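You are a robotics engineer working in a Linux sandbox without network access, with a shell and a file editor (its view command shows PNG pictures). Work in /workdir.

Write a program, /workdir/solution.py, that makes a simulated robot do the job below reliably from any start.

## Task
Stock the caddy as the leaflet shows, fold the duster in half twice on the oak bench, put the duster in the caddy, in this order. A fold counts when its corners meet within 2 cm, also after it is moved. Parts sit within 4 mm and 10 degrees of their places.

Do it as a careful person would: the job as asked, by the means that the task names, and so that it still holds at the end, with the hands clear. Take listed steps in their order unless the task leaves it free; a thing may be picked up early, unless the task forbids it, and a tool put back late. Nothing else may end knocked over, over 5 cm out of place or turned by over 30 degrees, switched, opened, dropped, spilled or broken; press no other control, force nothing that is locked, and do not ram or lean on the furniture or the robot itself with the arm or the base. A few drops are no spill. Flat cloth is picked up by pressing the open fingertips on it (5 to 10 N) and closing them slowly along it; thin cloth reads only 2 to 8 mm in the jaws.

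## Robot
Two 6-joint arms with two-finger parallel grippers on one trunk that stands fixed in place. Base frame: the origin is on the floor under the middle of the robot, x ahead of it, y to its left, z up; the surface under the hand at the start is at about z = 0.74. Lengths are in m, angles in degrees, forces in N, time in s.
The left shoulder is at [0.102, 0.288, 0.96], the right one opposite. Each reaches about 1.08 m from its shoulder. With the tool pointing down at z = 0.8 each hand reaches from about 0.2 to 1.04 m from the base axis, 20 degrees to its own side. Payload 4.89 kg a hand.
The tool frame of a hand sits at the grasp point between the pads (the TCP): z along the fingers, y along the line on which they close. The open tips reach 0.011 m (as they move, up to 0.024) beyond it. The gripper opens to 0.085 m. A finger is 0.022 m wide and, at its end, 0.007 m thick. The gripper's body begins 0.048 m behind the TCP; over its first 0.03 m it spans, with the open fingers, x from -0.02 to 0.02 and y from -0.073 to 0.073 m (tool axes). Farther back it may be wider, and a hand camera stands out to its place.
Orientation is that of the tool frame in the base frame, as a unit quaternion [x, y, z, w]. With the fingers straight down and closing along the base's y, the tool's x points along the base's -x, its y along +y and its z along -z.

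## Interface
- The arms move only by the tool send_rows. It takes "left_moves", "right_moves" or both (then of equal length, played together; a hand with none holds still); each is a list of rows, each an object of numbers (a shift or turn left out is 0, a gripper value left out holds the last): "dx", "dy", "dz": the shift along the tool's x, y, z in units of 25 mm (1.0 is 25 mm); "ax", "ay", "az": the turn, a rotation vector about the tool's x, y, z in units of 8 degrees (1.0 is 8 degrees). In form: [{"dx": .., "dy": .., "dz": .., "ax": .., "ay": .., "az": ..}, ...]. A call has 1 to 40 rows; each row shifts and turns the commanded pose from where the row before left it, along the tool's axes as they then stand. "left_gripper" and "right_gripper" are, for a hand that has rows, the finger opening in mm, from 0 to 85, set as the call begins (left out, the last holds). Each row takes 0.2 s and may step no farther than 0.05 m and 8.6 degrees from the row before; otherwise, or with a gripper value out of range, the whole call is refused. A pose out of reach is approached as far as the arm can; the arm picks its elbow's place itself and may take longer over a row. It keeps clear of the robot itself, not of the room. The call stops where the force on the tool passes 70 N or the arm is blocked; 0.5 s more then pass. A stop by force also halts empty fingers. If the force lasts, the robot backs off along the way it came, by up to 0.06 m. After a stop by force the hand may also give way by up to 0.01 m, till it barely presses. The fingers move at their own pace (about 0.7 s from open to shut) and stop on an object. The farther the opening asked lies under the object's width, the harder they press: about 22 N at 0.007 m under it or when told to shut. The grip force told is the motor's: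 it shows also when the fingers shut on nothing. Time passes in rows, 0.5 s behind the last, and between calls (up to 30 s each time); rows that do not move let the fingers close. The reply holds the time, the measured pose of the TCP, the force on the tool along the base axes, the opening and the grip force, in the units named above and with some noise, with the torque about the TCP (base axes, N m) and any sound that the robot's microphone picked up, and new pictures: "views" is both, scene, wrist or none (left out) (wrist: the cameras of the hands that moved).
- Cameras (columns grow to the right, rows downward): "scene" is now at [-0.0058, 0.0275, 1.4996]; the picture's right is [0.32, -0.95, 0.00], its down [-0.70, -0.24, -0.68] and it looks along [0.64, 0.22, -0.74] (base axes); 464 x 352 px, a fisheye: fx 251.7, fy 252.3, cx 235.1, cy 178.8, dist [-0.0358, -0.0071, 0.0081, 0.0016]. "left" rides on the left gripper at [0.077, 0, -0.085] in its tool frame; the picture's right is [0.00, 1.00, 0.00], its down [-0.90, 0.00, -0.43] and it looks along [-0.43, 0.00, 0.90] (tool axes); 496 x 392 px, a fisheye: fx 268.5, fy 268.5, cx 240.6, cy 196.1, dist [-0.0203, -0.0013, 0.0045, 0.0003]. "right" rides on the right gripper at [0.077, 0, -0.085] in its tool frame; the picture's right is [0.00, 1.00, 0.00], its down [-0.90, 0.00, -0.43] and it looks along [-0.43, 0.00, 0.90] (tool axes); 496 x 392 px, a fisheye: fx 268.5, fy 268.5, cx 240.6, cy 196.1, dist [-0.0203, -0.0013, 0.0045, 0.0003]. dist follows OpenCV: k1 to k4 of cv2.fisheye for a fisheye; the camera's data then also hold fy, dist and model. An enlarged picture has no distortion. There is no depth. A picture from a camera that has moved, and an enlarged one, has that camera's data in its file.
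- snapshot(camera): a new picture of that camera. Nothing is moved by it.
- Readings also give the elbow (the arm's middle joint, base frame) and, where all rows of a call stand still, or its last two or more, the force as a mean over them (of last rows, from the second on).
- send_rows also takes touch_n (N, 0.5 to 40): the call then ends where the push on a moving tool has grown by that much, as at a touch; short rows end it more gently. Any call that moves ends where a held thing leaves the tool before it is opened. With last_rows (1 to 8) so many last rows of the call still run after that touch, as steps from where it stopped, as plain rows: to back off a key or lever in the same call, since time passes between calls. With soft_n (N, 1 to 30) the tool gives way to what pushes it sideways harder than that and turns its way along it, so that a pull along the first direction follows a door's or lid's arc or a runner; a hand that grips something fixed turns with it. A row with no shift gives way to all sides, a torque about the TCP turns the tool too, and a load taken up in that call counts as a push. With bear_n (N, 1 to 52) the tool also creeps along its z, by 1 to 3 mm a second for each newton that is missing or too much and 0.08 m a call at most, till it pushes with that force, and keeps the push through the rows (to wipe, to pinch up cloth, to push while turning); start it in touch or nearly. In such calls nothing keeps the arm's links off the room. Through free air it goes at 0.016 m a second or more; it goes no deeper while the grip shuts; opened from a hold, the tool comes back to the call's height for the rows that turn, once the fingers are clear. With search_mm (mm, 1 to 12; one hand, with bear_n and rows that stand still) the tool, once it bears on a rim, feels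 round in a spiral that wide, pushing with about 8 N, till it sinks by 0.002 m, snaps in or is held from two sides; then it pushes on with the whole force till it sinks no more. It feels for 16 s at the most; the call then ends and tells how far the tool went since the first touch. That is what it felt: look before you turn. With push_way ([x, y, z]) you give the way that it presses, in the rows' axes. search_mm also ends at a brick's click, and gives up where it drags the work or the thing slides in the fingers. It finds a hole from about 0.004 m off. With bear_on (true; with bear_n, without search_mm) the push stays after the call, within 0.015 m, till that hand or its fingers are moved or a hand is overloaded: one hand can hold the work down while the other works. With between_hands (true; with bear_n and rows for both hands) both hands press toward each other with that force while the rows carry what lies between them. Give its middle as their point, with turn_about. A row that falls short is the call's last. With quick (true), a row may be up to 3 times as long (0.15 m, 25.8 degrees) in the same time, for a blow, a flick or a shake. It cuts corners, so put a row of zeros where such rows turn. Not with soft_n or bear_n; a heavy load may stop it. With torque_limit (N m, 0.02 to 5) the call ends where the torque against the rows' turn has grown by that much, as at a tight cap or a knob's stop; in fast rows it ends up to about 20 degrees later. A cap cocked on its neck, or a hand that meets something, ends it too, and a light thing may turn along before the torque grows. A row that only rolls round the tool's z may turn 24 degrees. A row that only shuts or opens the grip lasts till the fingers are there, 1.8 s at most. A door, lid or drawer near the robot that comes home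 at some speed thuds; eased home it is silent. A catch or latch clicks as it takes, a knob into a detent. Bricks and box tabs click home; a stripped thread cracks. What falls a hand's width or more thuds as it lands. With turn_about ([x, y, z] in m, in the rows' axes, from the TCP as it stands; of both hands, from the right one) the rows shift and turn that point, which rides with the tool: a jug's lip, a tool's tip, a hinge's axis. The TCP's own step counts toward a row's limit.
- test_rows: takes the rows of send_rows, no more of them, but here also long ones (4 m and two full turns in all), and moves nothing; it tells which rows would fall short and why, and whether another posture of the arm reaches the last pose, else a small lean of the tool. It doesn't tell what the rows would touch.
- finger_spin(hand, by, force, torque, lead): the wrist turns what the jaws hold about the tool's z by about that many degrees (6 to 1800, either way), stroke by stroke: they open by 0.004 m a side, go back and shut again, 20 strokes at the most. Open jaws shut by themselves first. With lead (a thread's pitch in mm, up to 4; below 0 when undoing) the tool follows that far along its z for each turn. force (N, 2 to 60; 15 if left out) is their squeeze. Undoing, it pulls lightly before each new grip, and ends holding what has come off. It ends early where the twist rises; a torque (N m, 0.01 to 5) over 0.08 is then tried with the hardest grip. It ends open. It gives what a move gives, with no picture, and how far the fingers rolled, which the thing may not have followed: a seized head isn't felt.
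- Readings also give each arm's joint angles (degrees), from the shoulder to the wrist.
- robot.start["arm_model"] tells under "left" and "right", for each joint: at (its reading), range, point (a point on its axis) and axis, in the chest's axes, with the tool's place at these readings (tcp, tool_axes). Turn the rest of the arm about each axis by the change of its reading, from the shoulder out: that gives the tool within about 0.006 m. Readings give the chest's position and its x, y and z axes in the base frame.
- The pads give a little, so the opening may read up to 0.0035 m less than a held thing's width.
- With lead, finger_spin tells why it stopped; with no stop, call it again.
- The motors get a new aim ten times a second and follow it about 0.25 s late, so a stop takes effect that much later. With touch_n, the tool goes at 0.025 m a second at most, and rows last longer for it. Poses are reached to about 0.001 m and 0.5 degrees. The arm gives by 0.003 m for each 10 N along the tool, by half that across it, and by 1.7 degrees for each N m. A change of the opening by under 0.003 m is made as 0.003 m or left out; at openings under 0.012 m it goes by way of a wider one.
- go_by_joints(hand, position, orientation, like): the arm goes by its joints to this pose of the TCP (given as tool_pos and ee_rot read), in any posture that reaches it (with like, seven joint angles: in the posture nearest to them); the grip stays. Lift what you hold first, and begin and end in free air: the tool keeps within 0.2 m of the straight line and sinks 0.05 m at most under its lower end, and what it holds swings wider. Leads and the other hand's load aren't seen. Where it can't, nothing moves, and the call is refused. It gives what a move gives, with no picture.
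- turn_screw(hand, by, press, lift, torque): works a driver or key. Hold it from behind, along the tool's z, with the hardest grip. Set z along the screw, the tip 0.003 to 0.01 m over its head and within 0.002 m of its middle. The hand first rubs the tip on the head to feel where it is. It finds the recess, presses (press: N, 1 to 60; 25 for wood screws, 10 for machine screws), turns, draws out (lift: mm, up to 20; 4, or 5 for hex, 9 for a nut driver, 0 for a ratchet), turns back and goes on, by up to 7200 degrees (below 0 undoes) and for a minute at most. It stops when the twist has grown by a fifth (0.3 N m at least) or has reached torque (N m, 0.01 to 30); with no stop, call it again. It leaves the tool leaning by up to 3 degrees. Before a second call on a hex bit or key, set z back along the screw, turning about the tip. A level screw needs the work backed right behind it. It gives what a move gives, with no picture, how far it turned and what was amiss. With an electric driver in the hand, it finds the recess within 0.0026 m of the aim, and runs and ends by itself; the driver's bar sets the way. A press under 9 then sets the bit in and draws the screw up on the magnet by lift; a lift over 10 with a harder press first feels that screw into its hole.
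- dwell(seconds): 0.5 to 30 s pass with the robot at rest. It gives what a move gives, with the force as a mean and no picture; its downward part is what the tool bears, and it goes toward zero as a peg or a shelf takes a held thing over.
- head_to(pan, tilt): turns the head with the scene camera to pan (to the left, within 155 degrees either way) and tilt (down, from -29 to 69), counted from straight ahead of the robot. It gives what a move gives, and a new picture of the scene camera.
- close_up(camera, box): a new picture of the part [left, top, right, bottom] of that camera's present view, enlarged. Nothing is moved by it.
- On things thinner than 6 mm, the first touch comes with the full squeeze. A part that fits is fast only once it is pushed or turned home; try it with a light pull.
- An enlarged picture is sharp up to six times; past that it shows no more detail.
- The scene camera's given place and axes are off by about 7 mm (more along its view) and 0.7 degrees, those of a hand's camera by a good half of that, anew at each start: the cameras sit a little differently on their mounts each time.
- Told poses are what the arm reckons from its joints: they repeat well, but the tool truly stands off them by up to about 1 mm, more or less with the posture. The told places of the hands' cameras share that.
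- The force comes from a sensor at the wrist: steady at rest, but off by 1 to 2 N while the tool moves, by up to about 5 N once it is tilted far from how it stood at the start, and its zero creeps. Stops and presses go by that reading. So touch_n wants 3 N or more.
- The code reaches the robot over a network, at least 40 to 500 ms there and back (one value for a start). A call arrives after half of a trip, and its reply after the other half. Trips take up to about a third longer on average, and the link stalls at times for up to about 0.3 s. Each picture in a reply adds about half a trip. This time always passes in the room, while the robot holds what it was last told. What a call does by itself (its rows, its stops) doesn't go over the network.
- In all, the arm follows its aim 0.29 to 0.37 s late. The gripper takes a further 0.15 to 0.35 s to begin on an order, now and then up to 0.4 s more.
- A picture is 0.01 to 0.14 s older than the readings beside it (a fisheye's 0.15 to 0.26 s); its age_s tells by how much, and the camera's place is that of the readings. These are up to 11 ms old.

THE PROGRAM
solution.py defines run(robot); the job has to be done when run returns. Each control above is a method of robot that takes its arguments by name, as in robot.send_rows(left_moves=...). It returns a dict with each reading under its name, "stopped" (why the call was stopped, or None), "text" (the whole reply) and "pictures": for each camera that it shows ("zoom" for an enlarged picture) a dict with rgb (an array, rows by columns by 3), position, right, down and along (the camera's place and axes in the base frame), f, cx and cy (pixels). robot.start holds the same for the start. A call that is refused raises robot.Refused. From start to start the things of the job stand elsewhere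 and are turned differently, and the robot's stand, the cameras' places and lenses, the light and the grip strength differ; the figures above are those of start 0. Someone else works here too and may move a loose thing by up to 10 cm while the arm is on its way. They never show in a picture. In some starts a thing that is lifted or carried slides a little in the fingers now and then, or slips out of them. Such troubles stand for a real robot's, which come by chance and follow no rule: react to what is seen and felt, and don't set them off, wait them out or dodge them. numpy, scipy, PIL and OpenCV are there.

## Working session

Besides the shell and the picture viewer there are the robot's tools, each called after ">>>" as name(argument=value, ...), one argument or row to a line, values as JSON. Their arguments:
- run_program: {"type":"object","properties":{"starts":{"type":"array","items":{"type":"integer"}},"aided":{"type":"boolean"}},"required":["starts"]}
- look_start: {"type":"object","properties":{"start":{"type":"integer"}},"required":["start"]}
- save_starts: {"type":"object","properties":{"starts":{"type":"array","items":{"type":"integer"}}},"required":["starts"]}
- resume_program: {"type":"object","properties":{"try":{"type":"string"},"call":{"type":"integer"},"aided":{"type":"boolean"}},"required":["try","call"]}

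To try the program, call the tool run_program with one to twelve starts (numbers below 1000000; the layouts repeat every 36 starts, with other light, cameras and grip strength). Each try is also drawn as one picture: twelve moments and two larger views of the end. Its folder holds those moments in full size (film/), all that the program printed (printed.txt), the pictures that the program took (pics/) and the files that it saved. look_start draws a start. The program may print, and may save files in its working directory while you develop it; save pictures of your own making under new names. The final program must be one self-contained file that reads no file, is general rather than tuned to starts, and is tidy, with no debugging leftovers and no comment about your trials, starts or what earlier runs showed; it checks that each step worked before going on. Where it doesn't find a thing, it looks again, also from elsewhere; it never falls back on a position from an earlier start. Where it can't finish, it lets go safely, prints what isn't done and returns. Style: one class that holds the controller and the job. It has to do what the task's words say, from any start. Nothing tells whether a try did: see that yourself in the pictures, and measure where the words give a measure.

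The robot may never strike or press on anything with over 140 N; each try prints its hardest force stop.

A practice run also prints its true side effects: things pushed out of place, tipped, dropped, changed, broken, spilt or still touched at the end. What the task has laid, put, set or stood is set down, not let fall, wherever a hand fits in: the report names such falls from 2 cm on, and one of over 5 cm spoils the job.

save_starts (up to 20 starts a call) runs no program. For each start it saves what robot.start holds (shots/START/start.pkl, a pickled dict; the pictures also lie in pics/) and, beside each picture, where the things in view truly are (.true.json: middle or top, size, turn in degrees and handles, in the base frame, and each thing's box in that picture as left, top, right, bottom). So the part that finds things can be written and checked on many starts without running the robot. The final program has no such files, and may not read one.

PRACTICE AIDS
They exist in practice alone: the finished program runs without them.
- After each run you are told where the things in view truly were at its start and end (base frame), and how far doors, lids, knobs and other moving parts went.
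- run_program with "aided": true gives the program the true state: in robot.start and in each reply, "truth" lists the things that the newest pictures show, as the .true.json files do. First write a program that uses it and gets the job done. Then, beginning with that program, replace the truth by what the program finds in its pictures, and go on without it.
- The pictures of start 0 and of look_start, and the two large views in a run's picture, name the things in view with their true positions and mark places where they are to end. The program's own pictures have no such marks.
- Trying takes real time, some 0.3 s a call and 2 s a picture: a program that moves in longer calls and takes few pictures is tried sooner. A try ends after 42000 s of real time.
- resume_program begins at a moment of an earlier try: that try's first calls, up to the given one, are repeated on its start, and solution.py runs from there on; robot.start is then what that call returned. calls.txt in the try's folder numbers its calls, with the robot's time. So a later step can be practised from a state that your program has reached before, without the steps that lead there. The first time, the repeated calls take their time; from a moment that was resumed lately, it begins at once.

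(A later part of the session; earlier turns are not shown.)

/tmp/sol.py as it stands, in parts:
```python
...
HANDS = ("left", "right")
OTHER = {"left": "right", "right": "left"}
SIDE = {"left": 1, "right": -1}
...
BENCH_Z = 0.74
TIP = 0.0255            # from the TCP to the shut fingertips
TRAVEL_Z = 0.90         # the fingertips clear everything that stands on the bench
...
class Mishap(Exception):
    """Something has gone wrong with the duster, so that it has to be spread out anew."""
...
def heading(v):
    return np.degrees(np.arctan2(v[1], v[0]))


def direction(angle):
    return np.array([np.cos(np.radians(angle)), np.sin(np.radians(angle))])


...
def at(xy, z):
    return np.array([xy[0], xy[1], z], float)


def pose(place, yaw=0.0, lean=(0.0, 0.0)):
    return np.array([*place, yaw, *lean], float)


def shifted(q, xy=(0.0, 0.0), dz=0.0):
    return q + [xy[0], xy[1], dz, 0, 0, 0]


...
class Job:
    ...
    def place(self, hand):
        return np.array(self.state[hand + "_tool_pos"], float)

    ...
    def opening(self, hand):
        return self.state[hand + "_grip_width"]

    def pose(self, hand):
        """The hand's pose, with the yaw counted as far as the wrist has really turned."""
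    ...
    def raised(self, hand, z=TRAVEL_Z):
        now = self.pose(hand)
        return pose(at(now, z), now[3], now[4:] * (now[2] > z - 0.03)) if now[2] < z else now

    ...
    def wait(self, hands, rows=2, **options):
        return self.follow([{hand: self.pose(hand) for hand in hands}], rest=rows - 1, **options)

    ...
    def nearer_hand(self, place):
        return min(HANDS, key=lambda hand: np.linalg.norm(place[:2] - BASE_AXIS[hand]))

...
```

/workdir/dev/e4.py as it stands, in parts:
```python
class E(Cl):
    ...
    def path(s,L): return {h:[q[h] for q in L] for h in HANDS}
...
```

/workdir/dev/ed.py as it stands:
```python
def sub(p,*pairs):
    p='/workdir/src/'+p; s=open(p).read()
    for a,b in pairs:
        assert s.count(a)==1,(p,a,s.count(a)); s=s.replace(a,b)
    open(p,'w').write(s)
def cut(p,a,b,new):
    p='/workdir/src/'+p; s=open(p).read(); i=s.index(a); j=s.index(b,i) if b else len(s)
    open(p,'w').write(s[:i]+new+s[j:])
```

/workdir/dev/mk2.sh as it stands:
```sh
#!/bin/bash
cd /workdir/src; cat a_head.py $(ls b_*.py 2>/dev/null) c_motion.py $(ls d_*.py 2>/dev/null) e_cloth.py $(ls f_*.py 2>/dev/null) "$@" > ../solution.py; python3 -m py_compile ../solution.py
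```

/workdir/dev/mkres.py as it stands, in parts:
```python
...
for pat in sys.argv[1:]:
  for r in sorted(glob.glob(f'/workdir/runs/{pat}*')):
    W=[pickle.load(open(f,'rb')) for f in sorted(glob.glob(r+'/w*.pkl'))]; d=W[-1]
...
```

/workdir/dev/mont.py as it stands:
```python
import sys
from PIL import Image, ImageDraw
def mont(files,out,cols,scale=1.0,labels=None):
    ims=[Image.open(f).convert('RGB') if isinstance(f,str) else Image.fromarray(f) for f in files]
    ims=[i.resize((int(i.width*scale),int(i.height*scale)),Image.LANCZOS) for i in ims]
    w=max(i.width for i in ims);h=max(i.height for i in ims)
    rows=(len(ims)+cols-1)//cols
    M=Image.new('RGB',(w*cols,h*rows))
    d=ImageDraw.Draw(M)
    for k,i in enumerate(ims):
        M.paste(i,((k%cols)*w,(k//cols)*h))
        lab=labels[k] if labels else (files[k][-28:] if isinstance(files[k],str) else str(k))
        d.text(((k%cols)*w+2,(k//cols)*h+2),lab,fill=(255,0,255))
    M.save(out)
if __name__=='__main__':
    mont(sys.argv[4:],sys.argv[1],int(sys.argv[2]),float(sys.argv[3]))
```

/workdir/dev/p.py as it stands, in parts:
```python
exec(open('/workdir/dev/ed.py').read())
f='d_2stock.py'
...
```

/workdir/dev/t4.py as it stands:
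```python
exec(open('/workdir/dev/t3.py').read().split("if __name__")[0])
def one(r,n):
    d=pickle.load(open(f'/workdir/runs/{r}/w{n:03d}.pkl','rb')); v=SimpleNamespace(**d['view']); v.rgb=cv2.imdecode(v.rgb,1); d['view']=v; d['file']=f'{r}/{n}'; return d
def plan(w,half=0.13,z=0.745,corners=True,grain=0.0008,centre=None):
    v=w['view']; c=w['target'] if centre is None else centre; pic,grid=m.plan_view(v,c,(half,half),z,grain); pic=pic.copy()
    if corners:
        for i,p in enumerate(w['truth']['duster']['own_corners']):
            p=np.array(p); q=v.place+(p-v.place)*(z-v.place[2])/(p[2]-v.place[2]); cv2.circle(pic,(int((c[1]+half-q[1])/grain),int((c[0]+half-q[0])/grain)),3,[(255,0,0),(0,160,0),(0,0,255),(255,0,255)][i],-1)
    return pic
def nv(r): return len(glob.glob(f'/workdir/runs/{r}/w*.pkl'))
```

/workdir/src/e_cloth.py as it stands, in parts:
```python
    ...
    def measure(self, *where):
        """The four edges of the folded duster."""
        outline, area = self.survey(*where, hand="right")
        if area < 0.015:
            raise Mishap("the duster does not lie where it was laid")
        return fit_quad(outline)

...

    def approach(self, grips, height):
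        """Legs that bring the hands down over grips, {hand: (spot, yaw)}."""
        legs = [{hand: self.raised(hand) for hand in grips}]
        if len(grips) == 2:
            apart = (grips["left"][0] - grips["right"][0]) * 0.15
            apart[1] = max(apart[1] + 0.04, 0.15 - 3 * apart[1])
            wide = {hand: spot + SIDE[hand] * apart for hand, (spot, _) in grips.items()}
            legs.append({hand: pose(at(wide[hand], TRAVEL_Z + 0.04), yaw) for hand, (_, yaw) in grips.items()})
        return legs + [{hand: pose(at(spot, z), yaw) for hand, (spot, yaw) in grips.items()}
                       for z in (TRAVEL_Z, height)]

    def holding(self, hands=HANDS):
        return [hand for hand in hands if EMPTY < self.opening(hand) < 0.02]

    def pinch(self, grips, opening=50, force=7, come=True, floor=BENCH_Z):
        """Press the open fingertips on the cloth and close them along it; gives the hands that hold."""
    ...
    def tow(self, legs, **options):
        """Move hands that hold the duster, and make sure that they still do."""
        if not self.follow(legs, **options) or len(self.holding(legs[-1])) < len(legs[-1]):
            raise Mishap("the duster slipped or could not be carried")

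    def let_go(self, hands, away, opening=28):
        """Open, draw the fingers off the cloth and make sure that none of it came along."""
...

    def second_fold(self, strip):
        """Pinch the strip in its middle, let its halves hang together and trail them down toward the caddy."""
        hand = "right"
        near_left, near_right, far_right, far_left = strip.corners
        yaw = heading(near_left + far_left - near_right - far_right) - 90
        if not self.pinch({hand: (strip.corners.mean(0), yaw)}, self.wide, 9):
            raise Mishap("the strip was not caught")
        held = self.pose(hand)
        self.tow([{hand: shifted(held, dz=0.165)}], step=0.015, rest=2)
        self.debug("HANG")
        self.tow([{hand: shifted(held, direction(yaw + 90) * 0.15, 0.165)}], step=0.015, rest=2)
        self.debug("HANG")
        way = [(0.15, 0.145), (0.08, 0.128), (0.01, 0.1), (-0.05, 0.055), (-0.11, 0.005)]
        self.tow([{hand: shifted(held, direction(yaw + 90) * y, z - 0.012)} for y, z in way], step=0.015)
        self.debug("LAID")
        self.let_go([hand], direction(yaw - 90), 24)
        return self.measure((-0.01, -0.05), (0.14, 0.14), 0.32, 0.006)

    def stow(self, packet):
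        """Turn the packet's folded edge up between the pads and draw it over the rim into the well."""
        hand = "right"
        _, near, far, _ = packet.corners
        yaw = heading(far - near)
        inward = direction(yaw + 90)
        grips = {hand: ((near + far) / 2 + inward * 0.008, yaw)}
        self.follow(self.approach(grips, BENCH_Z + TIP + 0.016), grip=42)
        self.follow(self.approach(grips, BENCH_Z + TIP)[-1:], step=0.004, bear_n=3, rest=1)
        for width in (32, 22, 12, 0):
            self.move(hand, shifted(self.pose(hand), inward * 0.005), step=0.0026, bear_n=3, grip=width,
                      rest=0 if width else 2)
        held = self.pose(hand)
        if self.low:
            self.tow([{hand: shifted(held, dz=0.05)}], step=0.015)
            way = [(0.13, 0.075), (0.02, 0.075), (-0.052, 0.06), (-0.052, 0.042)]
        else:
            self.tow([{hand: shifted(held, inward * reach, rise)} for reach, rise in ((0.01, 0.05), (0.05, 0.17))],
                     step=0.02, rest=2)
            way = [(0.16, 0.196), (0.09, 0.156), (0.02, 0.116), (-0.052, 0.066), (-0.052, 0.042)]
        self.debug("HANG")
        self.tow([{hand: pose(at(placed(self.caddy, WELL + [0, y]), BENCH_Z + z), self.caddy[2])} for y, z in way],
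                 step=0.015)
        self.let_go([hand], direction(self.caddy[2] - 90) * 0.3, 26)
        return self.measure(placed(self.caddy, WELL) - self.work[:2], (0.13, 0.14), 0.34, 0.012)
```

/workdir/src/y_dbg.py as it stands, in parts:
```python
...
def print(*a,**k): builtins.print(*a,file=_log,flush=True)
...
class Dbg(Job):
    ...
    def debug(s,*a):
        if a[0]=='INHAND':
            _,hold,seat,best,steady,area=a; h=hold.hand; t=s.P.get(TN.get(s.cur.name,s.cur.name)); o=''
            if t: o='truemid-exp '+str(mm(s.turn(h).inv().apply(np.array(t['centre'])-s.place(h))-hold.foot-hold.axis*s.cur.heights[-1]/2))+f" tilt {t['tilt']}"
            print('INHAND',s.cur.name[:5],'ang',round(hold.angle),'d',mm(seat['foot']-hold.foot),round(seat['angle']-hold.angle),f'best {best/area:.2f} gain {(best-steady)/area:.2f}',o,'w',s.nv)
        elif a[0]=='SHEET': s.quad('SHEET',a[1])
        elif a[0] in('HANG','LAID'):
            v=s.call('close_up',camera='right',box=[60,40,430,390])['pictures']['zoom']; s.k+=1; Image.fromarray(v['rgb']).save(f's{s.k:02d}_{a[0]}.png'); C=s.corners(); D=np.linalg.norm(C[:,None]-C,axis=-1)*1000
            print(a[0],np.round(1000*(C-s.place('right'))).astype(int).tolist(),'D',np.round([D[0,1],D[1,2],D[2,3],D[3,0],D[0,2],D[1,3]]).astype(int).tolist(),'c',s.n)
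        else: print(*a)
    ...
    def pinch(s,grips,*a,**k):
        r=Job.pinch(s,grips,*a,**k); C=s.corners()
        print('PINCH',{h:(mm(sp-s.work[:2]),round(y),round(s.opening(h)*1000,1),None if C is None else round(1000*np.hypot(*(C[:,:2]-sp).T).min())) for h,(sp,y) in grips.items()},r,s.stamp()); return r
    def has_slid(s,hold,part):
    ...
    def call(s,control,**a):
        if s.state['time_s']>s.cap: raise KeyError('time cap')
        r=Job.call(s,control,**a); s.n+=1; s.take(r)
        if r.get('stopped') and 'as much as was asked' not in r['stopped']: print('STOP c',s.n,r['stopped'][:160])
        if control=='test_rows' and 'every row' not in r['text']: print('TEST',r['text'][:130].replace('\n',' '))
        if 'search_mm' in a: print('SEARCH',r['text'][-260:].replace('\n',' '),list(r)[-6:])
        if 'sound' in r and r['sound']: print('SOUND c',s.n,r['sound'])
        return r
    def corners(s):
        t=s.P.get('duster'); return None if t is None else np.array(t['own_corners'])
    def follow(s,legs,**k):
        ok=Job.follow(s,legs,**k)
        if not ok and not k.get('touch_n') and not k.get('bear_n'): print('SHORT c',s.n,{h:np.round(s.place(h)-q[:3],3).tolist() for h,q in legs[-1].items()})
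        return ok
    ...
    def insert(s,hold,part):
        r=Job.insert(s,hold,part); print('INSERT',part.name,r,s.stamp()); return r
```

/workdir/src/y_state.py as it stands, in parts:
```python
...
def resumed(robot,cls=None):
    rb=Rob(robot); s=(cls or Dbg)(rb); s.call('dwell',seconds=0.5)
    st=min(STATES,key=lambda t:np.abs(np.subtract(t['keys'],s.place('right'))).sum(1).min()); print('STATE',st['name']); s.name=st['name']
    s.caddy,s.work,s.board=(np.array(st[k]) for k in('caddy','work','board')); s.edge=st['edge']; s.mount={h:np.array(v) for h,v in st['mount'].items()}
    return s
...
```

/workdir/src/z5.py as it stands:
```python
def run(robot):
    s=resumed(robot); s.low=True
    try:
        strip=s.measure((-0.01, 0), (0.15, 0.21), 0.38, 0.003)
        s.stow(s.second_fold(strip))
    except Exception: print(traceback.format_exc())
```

```bash
cd /workdir
python - <<'E'
exec(open('/workdir/dev/ed.py').read())
cut('e_cloth.py','    def approach','    def holding','''    def approach(self, grips, height):
        """Legs that bring the hands down over grips, {hand: (spot, yaw)} with or without a lean after the yaw."""
        legs = [{hand: self.raised(hand) for hand in grips}]
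        if len(grips) == 2:
            apart = (grips["left"][0] - grips["right"][0]) * 0.15
            apart[1] = max(apart[1] + 0.04, 0.15 - 3 * apart[1])
            legs.append({hand: pose(at(spot + SIDE[hand] * apart, TRAVEL_Z + 0.04), *attitude)
                         for hand, (spot, *attitude) in grips.items()})
        return legs + [{hand: pose(at(spot, z), *attitude) for hand, (spot, *attitude) in grips.items()}
                       for z in (TRAVEL_Z, height)]

''')
cut('e_cloth.py','    def second_fold','    def stow','''    def second_fold(self, strip):
        """Pinch the strip across its middle, let its halves hang together and trail them down toward the caddy."""
        near_left, near_right, far_right, far_left = strip.corners
        near, far = (near_left + near_right) / 2, (far_left + far_right) / 2
        yaw = heading(near_left + far_left - near_right - far_right) - 90
        ahead, aside, outer = direction(yaw), direction(yaw + 90), self.nearer_hand(far)
        grips = {OTHER[outer]: (near + 0.016 * ahead, yaw, -13 * ahead), outer: (far - 0.016 * ahead, yaw, 11 * ahead)}
        if len(self.pinch(grips, self.wide, 9, floor=BENCH_Z + 0.003)) < 2:
            raise Mishap("the strip was not caught")
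        held = {hand: self.pose(hand) for hand in HANDS}

        def through(*way):
            return [{hand: shifted(q, aside * y, z - 0.012) for hand, q in held.items()} for y, z in way]

        self.tow(through((0, 0.165)), step=0.015, rest=2)
        self.debug("HANG")
        self.tow(through((0.12, 0.165)), step=0.015, rest=2)
        self.debug("HANG")
        self.tow(through((0.12, 0.142), (0.06, 0.127), (0, 0.102), (-0.06, 0.06), (-0.12, 0.005)), step=0.015)
        self.debug("LAID")
        self.let_go(HANDS, -aside, 24)
        return self.measure((-0.01, -0.06), (0.14, 0.14), 0.32, 0.006)

''')
sub('y_dbg.py',("for h,(sp,y) in grips.items()}","for h,(sp,y,*_) in grips.items()}"))
E
bash dev/mk2.sh y_dbg.py y_state.py z5.py
```

```text
(no output)
```

>>> resume_program(
  try="028_start202",
  call=86,
  aided=true,
)

```text
start 202: the program ran to its end; ended at 296 s after 36 calls; force stops 0; side effects: none; picture: runs/034_start202/film.png
truly, at the start (base frame, m): stubby brush middle [0.493, 0.339, 0.786], turned 45.0 degrees; air puffer middle [0.668, 0.241, 0.795], turned -75.0 degrees; cleaner bottle middle [0.543, 0.32, 0.785], turned -101.0 degrees; swab tube middle [0.654, 0.387, 0.783], turned -114.0 degrees; duster middle [0.606, -0.007, 0.757], its own corners [[0.545, -0.045, 0.741], [0.492, 0.009, 0.744], [0.672, -0.014, 0.741], [0.618, -0.083, 0.746]], 25% lying open; oak bench top [0.678, -0.02, 0.74], turned -90.0 degrees; caddy top [0.521, -0.325, 0.746], turned -90.0 degrees; caddy middle [0.548, -0.325, 0.755], turned -90.0 degrees; cleaning job board middle [0.548, 0.315, 0.744], turned -90.0 degrees; leaflet middle [0.863, 0.05, 0.873], turned -95.0 degrees
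truly, at the end (base frame, m): stubby brush middle [0.493, 0.339, 0.786], turned 45.0 degrees; air puffer middle [0.668, 0.241, 0.795], turned -75.0 degrees; cleaner bottle middle [0.543, 0.32, 0.785], turned -101.0 degrees; swab tube middle [0.654, 0.387, 0.783], turned -114.0 degrees; duster middle [0.519, -0.324, 0.75], its own corners [[0.451, -0.242, 0.749], [0.446, -0.252, 0.747], [0.427, -0.273, 0.747], [0.451, -0.241, 0.751]], 28% lying open; oak bench top [0.678, -0.02, 0.74], turned -90.0 degrees; caddy top [0.521, -0.325, 0.746], turned -90.0 degrees; caddy middle [0.548, -0.325, 0.755], turned -90.0 degrees; cleaning job board middle [0.548, 0.315, 0.744], turned -90.0 degrees
```

```bash
cd /workdir; for r in runs/034*; do grep -v "truth:" $r/log.txt | cut -c1-230; done;  python dev/mont.py /tmp/a.png 4 0.7 runs/034*/s0*.png
```

```text
STATE 028_start202
SURVEY area 0.0512 None t 220 real 4 c 3 w 1
MEASURE run edges [318.7, 159.8, 318.0, 162.1] stray 3.4 gaps [4.1, 3.6, 2.0, 0.7] rel [[-85.9, 160.7], [-87.4, -158.0], [72.5, -158.5], [76.2, 159.5]]
     TRUE [[-80.6, -160.6, 1.0], [-83.6, -158.6, 2.0], [-81.6, 157.4, 4.0], [-75.6, 155.4, 3.0]] d01,12,23,30,02,13 [4, 316, 6, 316, 318, 314] t 220 real 4 c 3 w 1
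PINCH {'right': ([-70.6, 1.2], 0, 3.5, 121), 'left': ([58.3, 0.6], 0, 3.8, 194)} ['right', 'left'] t 238 real 58 c 8 w 1
HANG [[-11, 0, -171], [-14, -10, -165], [-33, 1, -143], [-11, 1, -169]] D [12, 31, 34, 2, 36, 12] c 10
HANG [[-10, 5, -170], [-14, -8, -164], [-34, 6, -143], [-10, 6, -168]] D [15, 32, 35, 2, 36, 15] c 12
LAID [[-16, 141, -30], [-20, 130, -32], [-35, 123, -32], [-16, 143, -28]] D [12, 17, 28, 3, 26, 14] c 14
SURVEY area 0.0266 None t 266 real 145 c 20 w 2
MEASURE second_fold edges [164.5, 159.4, 162.7, 172.6] stray 14.8 gaps [18.3, 3.7, 2.2, 9.3] rel [[-104.5, 23.8], [-91.9, -140.2], [67.4, -135.4], [68.1, 27.3]]
     TRUE [[-85.6, 21.4, 3.0], [-89.6, 9.4, 1.0], [-104.6, 3.4, 1.0], [-85.6, 23.4, 5.0]] d01,12,23,30,02,13 [13, 16, 28, 3, 26, 15] t 266 real 145 c 20 w 2
HANG [[-78, 113, -74], [-82, 101, -76], [-96, 91, -75], [-78, 115, -72]] D [13, 17, 30, 3, 28, 15] c 28
SURVEY area 0.0266 None t 295 real 225 c 34 w 3
MEASURE stow edges [163.8, 159.4, 163.4, 171.2] stray 14.5 gaps [17.9, 10.8, 3.2, 8.9] rel [[-93.2, -255.2], [-85.6, -418.8], [73.8, -417.0], [78.0, -253.6]]
     TRUE [[-75.6, -254.6, 9.0], [-80.6, -264.6, 7.0], [-99.6, -285.6, 7.0], [-75.6, -253.6, 11.0]] d01,12,23,30,02,13 [11, 28, 40, 2, 39, 13] t 295 real 225 c 34 w 3
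```

```bash
cd /workdir && python - <<'E'
exec(open('/workdir/dev/t4.py').read())
import sys; sys.path.insert(0,'/workdir/dev')
from mont import mont
r='034_start202'
ims=[plan(one(r,k),0.13) for k in (2,3)]
mont(sorted(glob.glob(f'runs/{r}/s0*.png'))+ims,'/tmp/a.png',3,0.85)
E
```

```text
(no output)
```

View /tmp/a.png

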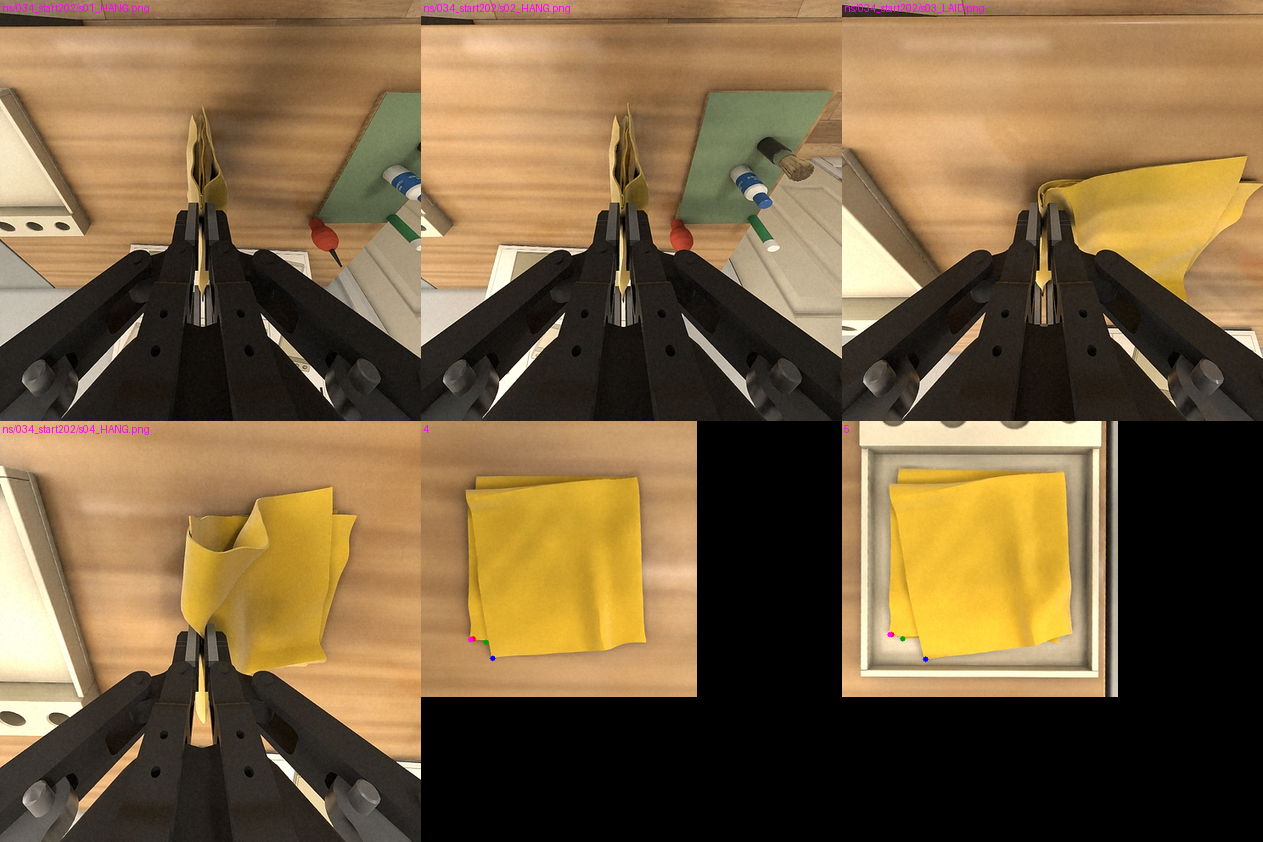

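```bash
cd /workdir
python - <<'E'
exec(open('/workdir/dev/ed.py').read())
sub('e_cloth.py',("""        grips = {OTHER[outer]: (near + 0.016 * ahead, yaw, -13 * ahead), outer: (far - 0.016 * ahead, yaw, 11 * ahead)}
        if len(self.pinch(grips, self.wide, 9, floor=BENCH_Z + 0.003)) < 2:
            raise Mishap("the strip was not caught")
""","""        grips = {OTHER[outer]: (near + self.ins * ahead, yaw, -self.ln * ahead), outer: (far - self.ins * ahead, yaw, self.lf * ahead)}
        if len(self.pinch(grips, self.wide, self.force, floor=BENCH_Z + 0.003)) < 2:
            raise Mishap("the strip was not caught")
        self.debug("JAWS")
"""))
sub('y_dbg.py',("        elif a[0] in('HANG','LAID'):","""        elif a[0]=='JAWS':
            for h in HANDS:
                v=s.call('close_up',camera=h,box=[160,160,320,290])['pictures']['zoom']; s.k+=1; Image.fromarray(v['rgb']).save(f's{s.k:02d}_{a[0]}{h}.png')
            print(a[0],np.round(1000*(s.corners()-s.place('right'))).astype(int).tolist(),s.place('right'),s.place('left'))
        elif a[0] in('HANG','LAID'):"""))
E
cat > src/z5.py <<'E'
def run(robot):
    s=resumed(robot); s.low=True; s.ins,s.ln,s.lf,s.force,s.wide=0.030,13,13,9,48
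    try:
        strip=s.measure((-0.01, 0), (0.15, 0.21), 0.38, 0.003)
        s.second_fold(strip)
    except Exception: print(traceback.format_exc())
E
cat > dev/v.py <<'E'
exec(open('/workdir/dev/t4.py').read())
import sys,re; sys.path.insert(0,'/workdir/dev')
from mont import mont
F=[]
for pat in sys.argv[1:]:
  for p in sorted(glob.glob(f'/workdir/runs/{pat}*')):
    r=p.split('/')[-1]
    for l in open(p+'/log.txt'):
        if 'truth:' in l or l.startswith(('SURVEY','MEASURE run')): continue
        print(re.sub(r' rel .*','',l.rstrip())[:200])
    F+=[cv2.resize(np.array(Image.open(f).convert('RGB')),(400,360)) for f in sorted(glob.glob(p+'/s[0-9]*.png'))]+[cv2.resize(plan(one(r,k),0.12),(360,360)) for k in range(2,nv(r)+1)]
mont(F,'/tmp/a.png',min(len(F),4),0.85)
E
grep -n "import" dev/t3.py; bash dev/mk2.sh y_dbg.py y_state.py z5.py
```

```text
2:import importlib.util,time,os
4:sp=importlib.util.spec_from_file_location('sol','/tmp/sol.py'); m=importlib.util.module_from_spec(sp); sp.loader.exec_module(m)
```

>>> resume_program(
  try="028_start202",
  call=86,
  aided=true,
)

```text
start 202: the program ran to its end; ended at 268 s after 24 calls; force stops 0; side effects: none; picture: runs/035_start202/film.png
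truly, at the start (base frame, m): stubby brush middle [0.493, 0.339, 0.786], turned 45.0 degrees; air puffer middle [0.668, 0.241, 0.795], turned -75.0 degrees; cleaner bottle middle [0.543, 0.32, 0.785], turned -101.0 degrees; swab tube middle [0.654, 0.387, 0.783], turned -114.0 degrees; duster middle [0.606, -0.007, 0.757], its own corners [[0.545, -0.045, 0.741], [0.492, 0.009, 0.744], [0.672, -0.014, 0.741], [0.618, -0.083, 0.746]], 25% lying open; oak bench top [0.678, -0.02, 0.74], turned -90.0 degrees; caddy top [0.521, -0.325, 0.746], turned -90.0 degrees; caddy middle [0.548, -0.325, 0.755], turned -90.0 degrees; cleaning job board middle [0.548, 0.315, 0.744], turned -90.0 degrees; leaflet middle [0.863, 0.05, 0.873], turned -95.0 degrees
truly, at the end (base frame, m): stubby brush middle [0.493, 0.339, 0.786], turned 45.0 degrees; air puffer middle [0.668, 0.241, 0.795], turned -75.0 degrees; cleaner bottle middle [0.543, 0.32, 0.785], turned -101.0 degrees; swab tube middle [0.654, 0.387, 0.783], turned -114.0 degrees; duster middle [0.537, -0.033, 0.747], its own corners [[0.478, 0.059, 0.741], [0.455, 0.032, 0.741], [0.45, 0.037, 0.741], [0.558, 0.08, 0.745]], 31% lying open; oak bench top [0.678, -0.02, 0.74], turned -90.0 degrees; caddy top [0.521, -0.325, 0.746], turned -90.0 degrees; leaflet middle [0.863, 0.05, 0.873], turned -95.0 degrees; caddy middle [0.548, -0.325, 0.755], turned -90.0 degrees; cleaning job board middle [0.548, 0.315, 0.744], turned -90.0 degrees
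```

```bash
cd /workdir; sed -i '1a from PIL import Image' dev/v.py; python dev/v.py 035
```

```text
STATE 028_start202
     TRUE [[-80.6, -160.6, 1.0], [-83.6, -158.6, 2.0], [-81.6, 157.4, 4.0], [-75.6, 155.4, 3.0]] d01,12,23,30,02,13 [4, 316, 6, 316, 318, 314] t 220 real 5 c 3 w 1
PINCH {'right': ([-56.6, 1.1], 0, 1.9, 142), 'left': ([44.3, 0.8], 0, 2.9, 186)} ['right', 'left'] t 239 real 49 c 8 w 1
JAWS [[-25, -141, -34], [-26, -139, -32], [-20, 143, -34], [2, 158, -32]] [0.471  0.0133 0.7755] [0.5703 0.0134 0.7761]
HANG [[2, -38, -188], [-20, -8, -170], [-17, 11, -170], [82, 55, -188]] D [41, 19, 110, 123, 56, 121] c 12
HANG [[7, -38, -187], [-17, -7, -170], [-13, 4, -170], [91, 50, -187]] D [43, 12, 115, 122, 50, 123] c 14
LAID [[8, 164, -29], [-14, 138, -29], [-19, 142, -29], [90, 184, -25]] D [34, 6, 117, 85, 35, 114] c 16
MEASURE second_fold edges [219.1, 219.2, 159.9, 139.8] stray 28.6 gaps [1.0, 51.0, 9.1, 25.6]
     TRUE [[-48.6, 46.4, 1.0], [-71.6, 19.4, 1.0], [-76.6, 24.4, 1.0], [31.4, 67.4, 5.0]] d01,12,23,30,02,13 [35, 7, 116, 83, 36, 114] t 268 real 138 c 22 w 2
```

View /tmp/a.png

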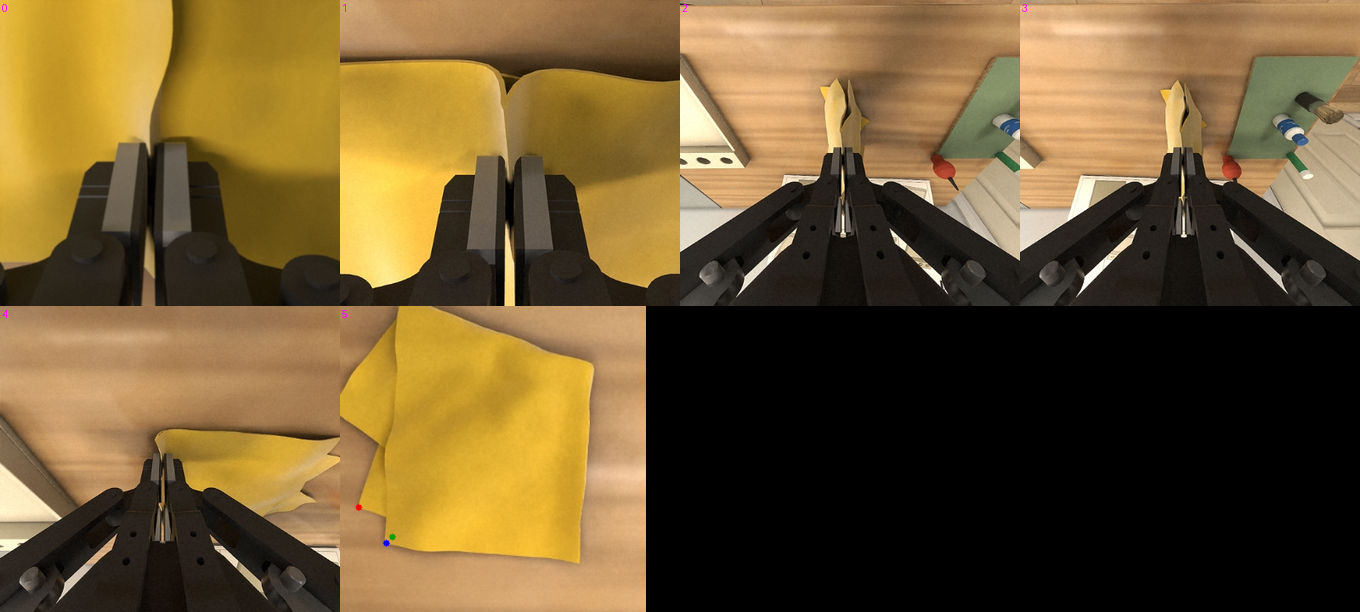

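```bash
cd /workdir && python - <<'E'
import glob,re
for f in sorted(glob.glob('runs/028*/log.txt')):
    L=[l for l in open(f) if 'truth:' not in l]
    for i,l in enumerate(L):
        if l.startswith('MEASURE first'):
            print(f[9:17],re.search(r"\(\[.*?\]\), .*?|\(\[.*?\)",L[i+2]).group(0),L[i+1].split(' d01')[0][10:],L[i+5].split(' d01')[0][10:] if 'TRUE' in L[i+5] else '')
E
grep -rh "" dev/e9.py dev/e13.py | cut -c1-220
```

```text
start180 ([-6.4, 0.2], 0, 3.2, 152) [[-74.0, -161.3, 1.0], [-74.0, -155.3, 17.0], [-83.0, 159.7, 1.0], [-73.0, 151.7, 1.0]] [[-95.0, -33.3, 3.0], [-88.0, -41.3, 1.0], [-84.0, -68.3, 1.0], [-102.0, -14.3, 1.0]]
start181 ([-2.8, -2.2], 0, 2.7, 149) [[-82.1, 155.0, 6.0], [-77.1, -161.0, 1.0], [-66.1, -165.0, 1.0], [-76.1, 151.0, 4.0]] [[-85.1, -68.0, 1.0], [-81.1, -49.0, 2.0], [-97.1, -35.0, 1.0], [-96.1, -38.0, 10.0]]
start184 ([-6.7, 1.5], 0, 4.0, 149) [[-80.2, -155.0, 1.0], [-83.2, -154.0, 2.0], [-83.2, 161.0, 3.0], [-78.2, 161.0, 1.0]] [[-100.2, -26.0, 1.0], [-85.2, -36.0, 1.0], [-90.2, -58.0, 2.0], [-101.2, -36.0, 2.0]]
start185 ([-6.6, -1.8], 0, 2.2, 143) [[-72.2, -164.0, 1.0], [-80.2, -157.0, 1.0], [-82.2, 158.0, 1.0], [-73.2, 150.0, 1.0]] [[-102.2, -31.0, 6.0], [-82.2, -46.0, 7.0], [-86.2, -67.0, 1.0], [-105.2, -18.0, 1.0]]
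start187 ([-9.5, -0.6], -1, 3.2, 148) [[-78.4, 159.0, 10.0], [-77.4, 151.0, 1.0], [-77.4, -163.0, 1.0], [-81.4, -155.0, 2.0]] [[-85.4, -70.0, 6.0], [-98.4, -36.0, 4.0], [-100.4, -34.0, 3.0], [-81.4, -44.0, 1.0]]
start191 ([-6.1, 1.3], 0, 3.6, 149) [[-79.2, 159.2, 7.0], [-82.2, -149.8, 2.0], [-76.2, -157.8, 1.0], [-78.2, 155.2, 5.0]] [[-86.2, -57.8, 4.0], [-84.2, -45.8, 1.0], [-103.2, -25.8, 1.0], [-104.2, -27.8, 8.0]]
start199 ([2.2, -6.7], 3, 4.8, 138) [[-75.3, 135.0, 27.0], [-59.3, -167.0, 14.0], [-62.3, -166.0, 9.0], [-71.3, 137.0, 20.0]] [[-59.3, -83.0, 13.0], [-80.3, -54.0, 1.0], [-84.3, -52.0, 2.0], [-71.3, -42.0, 25.0]]
start200 ([-8.4, -0.8], 0, 3.2, 145) [[-77.4, 156.5, 1.0], [-78.4, -155.5, 2.0], [-78.4, -158.5, 7.0], [-79.4, 151.5, 4.0]] [[-97.4, -10.5, 3.0], [-102.4, -0.5, 1.0], [-81.4, -46.5, 1.0], [-85.4, -26.5, 5.0]]
start201 ([-4.3, 1.3], 0, 3.2, 159) [[-77.9, 160.0, 8.0], [-77.9, 157.0, 1.0], [-80.9, -157.0, 1.0], [-83.9, -154.0, 2.0]] [[-81.9, -69.0, 10.0], [-86.9, -65.0, 3.0], [-83.9, -65.0, 1.0], [-69.9, -70.0, 1.0]]
start202 ([-6.0, 0.8], -1, 2.6, 156) [[-80.6, -160.6, 1.0], [-83.6, -158.6, 2.0], [-81.6, 157.4, 4.0], [-75.6, 155.4, 3.0]] [[-84.6, -63.6, 4.0], [-82.6, -59.6, 1.0], [-81.6, -82.6, 1.0], [-94.6, -53.6, 3.0]]
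start203 ([-8.9, 2.0], 0, 3.7, 146) [[-78.4, -159.5, 4.0], [-81.4, -153.5, 11.0], [-81.4, 156.5, 3.0], [-72.4, 154.5, 1.0]] [[-101.4, -32.5, 1.0], [-86.4, -38.5, 1.0], [-86.4, -64.5, 1.0], [-100.4, -36.5, 5.0]]
start210 ([-5.5, -1.2], 0, 2.7, 150) [[-70.7, -163.0, 1.0], [-77.7, 152.0, 9.0], [-80.7, 157.0, 11.0], [-79.7, -154.0, 1.0]] [[-92.7, -45.0, 1.0], [-90.7, -52.0, 10.0], [-76.7, -78.0, 1.0], [-68.7, -65.0, 4.0]]
def run(robot):
    s=C3(robot); s.W=W=np.array([0.528,0.0,0.74]); s.full={}
    s.snap('scene'); s.snap('right'); C=s.cloth('begin')
    nl,nr=C[0,:2],C[3,:2]; v=unit(nl-nr); f=np.array([v[1],-v[0]]); ml,mr=nl+f*0.155,nr+f*0.155; e=yawof(-v)
    held=s.grab({'left':(ml-v*0.018,e),'right':(mr+v*0.018,e+180)},{'left':-v*0,'right':v*0})
    D=np.linalg.norm(ml-mr)-0.038
    s.both([{h:s.up(h,0.18) for h in HANDS},s.pair([-0.1,0,0.21],D,-90,90)],step=0.025,still=2); s.snap('scene'); s.err('hang1')
    s.snap('left'); s.zoom('left',W+[-0.1,0.13,0.1],0.07); s.zoom('right',W+[-0.1,-0.13,0.1],0.07)
    s.both([s.pair([-0.195,0,0.19],D,-90,90),s.pair([-0.195,0,0.09],D,-90,90),s.pair([-0.15,0,0.05],D,-90,90),s.pair([-0.1,0,0.04],D,-90,90),s.pair([0.06,0,0.03],D,-90,90)],step=0.025,views='scene'); s.err('laid1')
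    s.let_go(list(HANDS),np.array([1,0]),20)
    out,a,C=s.survey('fold1'); C=s.err('fold1')
    o=np.argsort(-C[:,1]); cl=C[o[:2],:2].mean(0); cr=C[o[2:],:2].mean(0)
    v=unit(cl-cr); a=yawof(v)-90; m=(cl+cr)/2+dirof(a)*0.075
    if not s.pinch({'right':(m,a)},50,f=9): return
    s.fly({'right':[s.up('right',0.17),pose(W+[-0.03,0.1,0.19],0)]},step=0.025,still=2); s.zoom('scene',s.pos('right')-[0,0,0.1],0.15); s.zoom('right',s.pos('right')-[0,0,0.1],0.12); s.err('hang2')
    s.fly({'right':[pose(W+[-0.03,0.09,0.16],0),pose(W+[-0.03,0.02,0.125],0),pose(W+[-0.03,-0.11,0.031],0)]},step=0.02)
    s.let_go(['right'],np.array([0,-1]),24)
    out,a,C=s.survey('fold2'); C=s.err('fold2')
def run(robot):
    s=C3(robot); s.W=W=np.array([0.528,0.0,0.74]); s.full={}
    s.snap('scene'); s.snap('right'); s.snap('left'); C=s.cloth('begin'); well=np.array([0.521,-0.325,0.746])
    p=np.array([0.5,-0.124]); u=np.array([0,1.]); w=42; c=p+u*(0.027-w/2000); h='right'
    s.fly({h:[pose(P3(c,0.84),180),pose(P3(c,0.79),180)]},grip=w); s.zoom('scene',P3(p,0.76)-[0.03,0,0],0.08)
    s.fly({h:[pose(P3(c,0.766),180)]},step=0.004,bear_n=3,still=1); s.say('down',h); s.zoom('scene',P3(p,0.76)-[0.03,0,0],0.08); s.cloth('down')
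    for k in (1,2,3):
        s.fly({h:[s.q(h)+[0,0.005,0,0,0,0]]},step=0.0025,bear_n=3); s.say('rub',h); s.zoom('scene',P3(p,0.76)-[0.03,0,0],0.08); s.cloth('rub')
    for x in (32,22,12,0):
        s.fly({h:[s.q(h)+[0,0.005,0,0,0,0]]},step=0.0025,bear_n=3,grip=x,still=0 if x else 2)
    s.say('shut',h); s.zoom('scene',P3(p,0.76)-[0.03,0,0],0.08); s.cloth('shut')
    s.fly({'right':[s.up('right',0.05)+[0,0.01,0,0,0,0],s.up('right',0.17)+[0,0.05,0,0,0,0]]},step=0.02,still=2); s.zoom('scene',s.pos('right')-[0,0,0.07],0.15); s.zoom('right',s.pos('right')-[0,0,0.07],0.12); s.err('han
```

```bash
cd /workdir && cat > src/z5.py <<'E'
class X(Dbg):
    def ft(s,tag):
        print(tag,{h:(s.state[h+'_wrist_force'],s.state[h+'_torque'],np.round(s.pose(h)[2:],4).tolist(),s.opening(h)) for h in HANDS})
    def pinch(s,grips,opening=50,force=7,come=True,floor=BENCH_Z):
        touch = floor + TIP - np.interp(opening, [45, 65], [0.001, 0.005])
        s.follow(s.approach(grips, touch + 0.012), grip=opening); s.wait(grips,3); s.ft('air')
        s.follow(s.approach(grips, touch)[-1:], step=0.004, bear_n=force, rest=3); s.ft('down')
        s.wait(grips,3,bear_n=force); s.ft('down')
        for width in (40,30,20,0):
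            s.wait(grips, 3, grip=width, bear_n=force); s.ft(width)
        s.follow([{hand: shifted(s.pose(hand), dz=0.012) for hand in grips}], rest=1); s.ft('up')
        return s.holding(grips)
def run(robot):
    s=resumed(robot,X); s.low=True; s.ins,s.ln,s.lf,s.force,s.wide=0.026,13,13,15,50
    try:
        strip=s.measure((-0.01, 0), (0.15, 0.21), 0.38, 0.003)
        s.second_fold(strip)
    except Exception: print(traceback.format_exc())
E
sed -i 's/\[:200\]/[:260]/' dev/v.py; bash dev/mk2.sh y_dbg.py y_state.py z5.py
```

```text
(no output)
```

>>> resume_program(
  try="028_start202",
  call=86,
  aided=true,
)

```text
start 202: the program ran to its end; ended at 276 s after 28 calls; force stops 0; side effects: none; picture: runs/036_start202/film.png
truly, at the start (base frame, m): stubby brush middle [0.493, 0.339, 0.786], turned 45.0 degrees; air puffer middle [0.668, 0.241, 0.795], turned -75.0 degrees; cleaner bottle middle [0.543, 0.32, 0.785], turned -101.0 degrees; swab tube middle [0.654, 0.387, 0.783], turned -114.0 degrees; duster middle [0.606, -0.007, 0.757], its own corners [[0.545, -0.045, 0.741], [0.492, 0.009, 0.744], [0.672, -0.014, 0.741], [0.618, -0.083, 0.746]], 25% lying open; oak bench top [0.678, -0.02, 0.74], turned -90.0 degrees; caddy top [0.521, -0.325, 0.746], turned -90.0 degrees; caddy middle [0.548, -0.325, 0.755], turned -90.0 degrees; cleaning job board middle [0.548, 0.315, 0.744], turned -90.0 degrees; leaflet middle [0.863, 0.05, 0.873], turned -95.0 degrees
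truly, at the end (base frame, m): stubby brush middle [0.493, 0.339, 0.786], turned 45.0 degrees; air puffer middle [0.668, 0.241, 0.795], turned -75.0 degrees; cleaner bottle middle [0.543, 0.32, 0.785], turned -101.0 degrees; swab tube middle [0.654, 0.387, 0.783], turned -114.0 degrees; duster middle [0.511, -0.048, 0.745], its own corners [[0.444, 0.033, 0.741], [0.431, 0.01, 0.741], [0.418, 0.006, 0.741], [0.442, 0.034, 0.744]], 28% lying open; oak bench top [0.678, -0.02, 0.74], turned -90.0 degrees; caddy top [0.521, -0.325, 0.746], turned -90.0 degrees; leaflet middle [0.863, 0.05, 0.873], turned -95.0 degrees; caddy middle [0.548, -0.325, 0.755], turned -90.0 degrees; cleaning job board middle [0.548, 0.315, 0.744], turned -90.0 degrees
```

```bash
cd /workdir; python dev/v.py 036
```

```text
STATE 028_start202
     TRUE [[-80.6, -160.6, 1.0], [-83.6, -158.6, 2.0], [-81.6, 157.4, 4.0], [-75.6, 155.4, 3.0]] d01,12,23,30,02,13 [4, 316, 6, 316, 318, 314] t 220 real 5 c 3 w 1
air {'left': ([0.8, 0.4, 0.5], [-0.05, 0.13, 0.01], [0.7784, -0.1153, 12.7437, 0.102], 0.0499), 'right': ([0.3, -0.3, 0.2], [0.03, 0.04, 0.03], [0.7782, -0.4616, -13.0975, 0.1677], 0.0506)}
down {'left': ([2.1, 2.9, 14.2], [0.19, -0.01, -0.01], [0.7641, -0.4611, 12.741, -0.6253], 0.0509), 'right': ([1.3, 0.2, 16.4], [0.13, 0.09, 0.06], [0.7639, -0.4616, -13.4405, -0.1756], 0.0515)}
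down {'left': ([1.6, 2.8, 14.3], [0.21, -0.03, 0.0], [0.7641, -0.4611, 12.741, -0.6253], 0.0509), 'right': ([0.9, -1.0, 16.0], [0.12, 0.09, 0.05], [0.7639, -0.4616, -13.4405, -0.1756], 0.0515)}
40 {'left': ([1.3, 2.8, 16.2], [0.2, 0.0, -0.04], [0.7656, -0.4611, 12.7415, -0.5105], 0.04), 'right': ([1.6, 1.3, 15.3], [0.26, 0.12, 0.02], [0.7656, -0.577, -13.2145, -0.5079], 0.0397)}
30 {'left': ([2.4, 2.3, 13.7], [0.24, 0.03, -0.02], [0.7667, -0.3458, 12.8559, -0.498], 0.0307), 'right': ([1.4, 0.6, 17.3], [0.26, 0.13, 0.02], [0.7667, -0.4616, -13.556, -0.6346], 0.0307)}
20 {'left': ([-0.9, 3.4, 17.1], [0.25, 0.06, 0.0], [0.767, -0.2306, 12.7423, -0.5997], 0.0192), 'right': ([1.4, 1.1, 16.0], [0.22, 0.12, 0.01], [0.7673, -0.577, -13.4427, -0.6215], 0.0198)}
0 {'left': ([1.1, 2.0, 15.4], [-0.01, 0.04, 0.0], [0.7669, -0.2306, 12.6297, -0.0254], 0.007), 'right': ([1.2, -1.1, 15.6], [0.06, 0.08, 0.0], [0.7675, -0.6924, -13.44, -0.0337], 0.0045)}
SHORT c 12 {'right': [-0.001, -0.002, -0.007], 'left': [-0.002, 0.0, -0.006]}
up {'left': ([-0.9, -0.1, 0.2], [0.0, 0.16, 0.02], [0.7726, -0.2308, 13.2118, -0.1415], 0.0035), 'right': ([1.7, -0.1, 0.3], [0.01, -0.02, 0.02], [0.7722, -0.577, -13.0973, 0.1808], 0.0029)}
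JAWS [[-26, -140, -31], [-31, -126, -30], [-42, 121, -31], [-27, 131, -30]] [0.4671 0.0135 0.7722] [0.573  0.0132 0.7726]
HANG [[-14, 6, -175], [-30, -19, -157], [-47, 6, -135], [-17, 7, -169]] D [35, 37, 45, 7, 52, 31] c 16
HANG [[-14, 3, -174], [-29, -25, -156], [-47, 7, -135], [-16, 4, -168]] D [37, 42, 45, 6, 51, 34] c 18
LAID [[-20, 140, -28], [-34, 118, -28], [-47, 113, -28], [-23, 142, -25]] D [27, 14, 37, 4, 38, 27] c 20
SHORT c 22 {'left': [0.0, 0.002, -0.007], 'right': [-0.001, -0.0, -0.006]}
MEASURE second_fold edges [162.0, 165.5, 164.0, 166.0] stray 15.7 gaps [17.4, 9.0, 1.3, 12.0]
     TRUE [[-82.6, 20.4, 1.0], [-95.6, -2.6, 1.0], [-108.6, -6.6, 1.0], [-84.6, 21.4, 4.0]] d01,12,23,30,02,13 [26, 14, 37, 4, 37, 27] t 275 real 208 c 26 w 2
```

View /tmp/a.png

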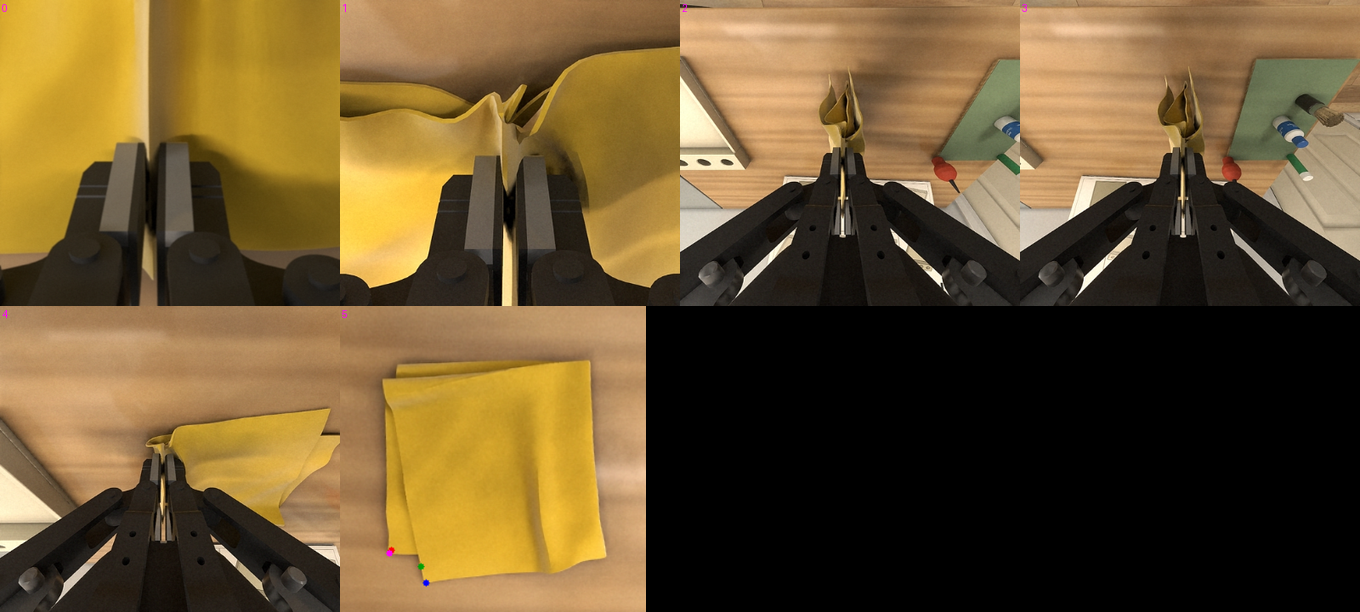

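```bash
cd /workdir
cat > src/z5.py <<'E'
class X(Dbg):
    def ft(s,tag):
        print(tag,' '.join(f"{h[0]} F{s.state[h+'_wrist_force'][1:]} tx {s.state[h+'_torque'][0]} z {s.pose(h)[2]:.4f} roll {s.pose(h)[5]:.2f} w {s.opening(h)*1000:.1f} |" for h in HANDS),np.round(1000*(s.corners()[:,1]-s.place('right')[1])).astype(int).tolist())
    def pinch(s,grips,opening=50,force=7,come=True,floor=BENCH_Z):
        touch = floor + TIP - np.interp(opening, [45, 65], [0.001, 0.005])
        s.follow(s.approach(grips, touch + 0.012), grip=opening); s.wait(grips,3); s.ft('air')
        zero={h:np.array(s.state[h+'_torque']) for h in grips}
        s.follow(s.approach(grips, touch)[-1:], step=0.004, bear_n=force, rest=3); s.ft('down')
        for k in range(2):
            s.follow([{h:s.pose(h)+[0,0,0,0,0,-4*(s.state[h+'_torque'][0]-zero[h][0])] for h in grips}],bear_n=force,rest=3); s.ft('level')
        for width in (38,25,12,0):
            s.wait(grips, 2, grip=width, bear_n=force); s.ft(width)
        s.follow([{hand: shifted(s.pose(hand), dz=0.012) for hand in grips}], rest=1); s.ft('up')
        return s.holding(grips)
def run(robot):
    s=resumed(robot,X); s.low=True; s.ins,s.ln,s.lf,s.force,s.wide=0.016,2,24,6,50
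    try:
        strip=s.measure((-0.01, 0), (0.15, 0.21), 0.38, 0.003)
        s.second_fold(strip)
    except Exception: print(traceback.format_exc())
E
bash dev/mk2.sh y_dbg.py y_state.py z5.py
```

```text
(no output)
```

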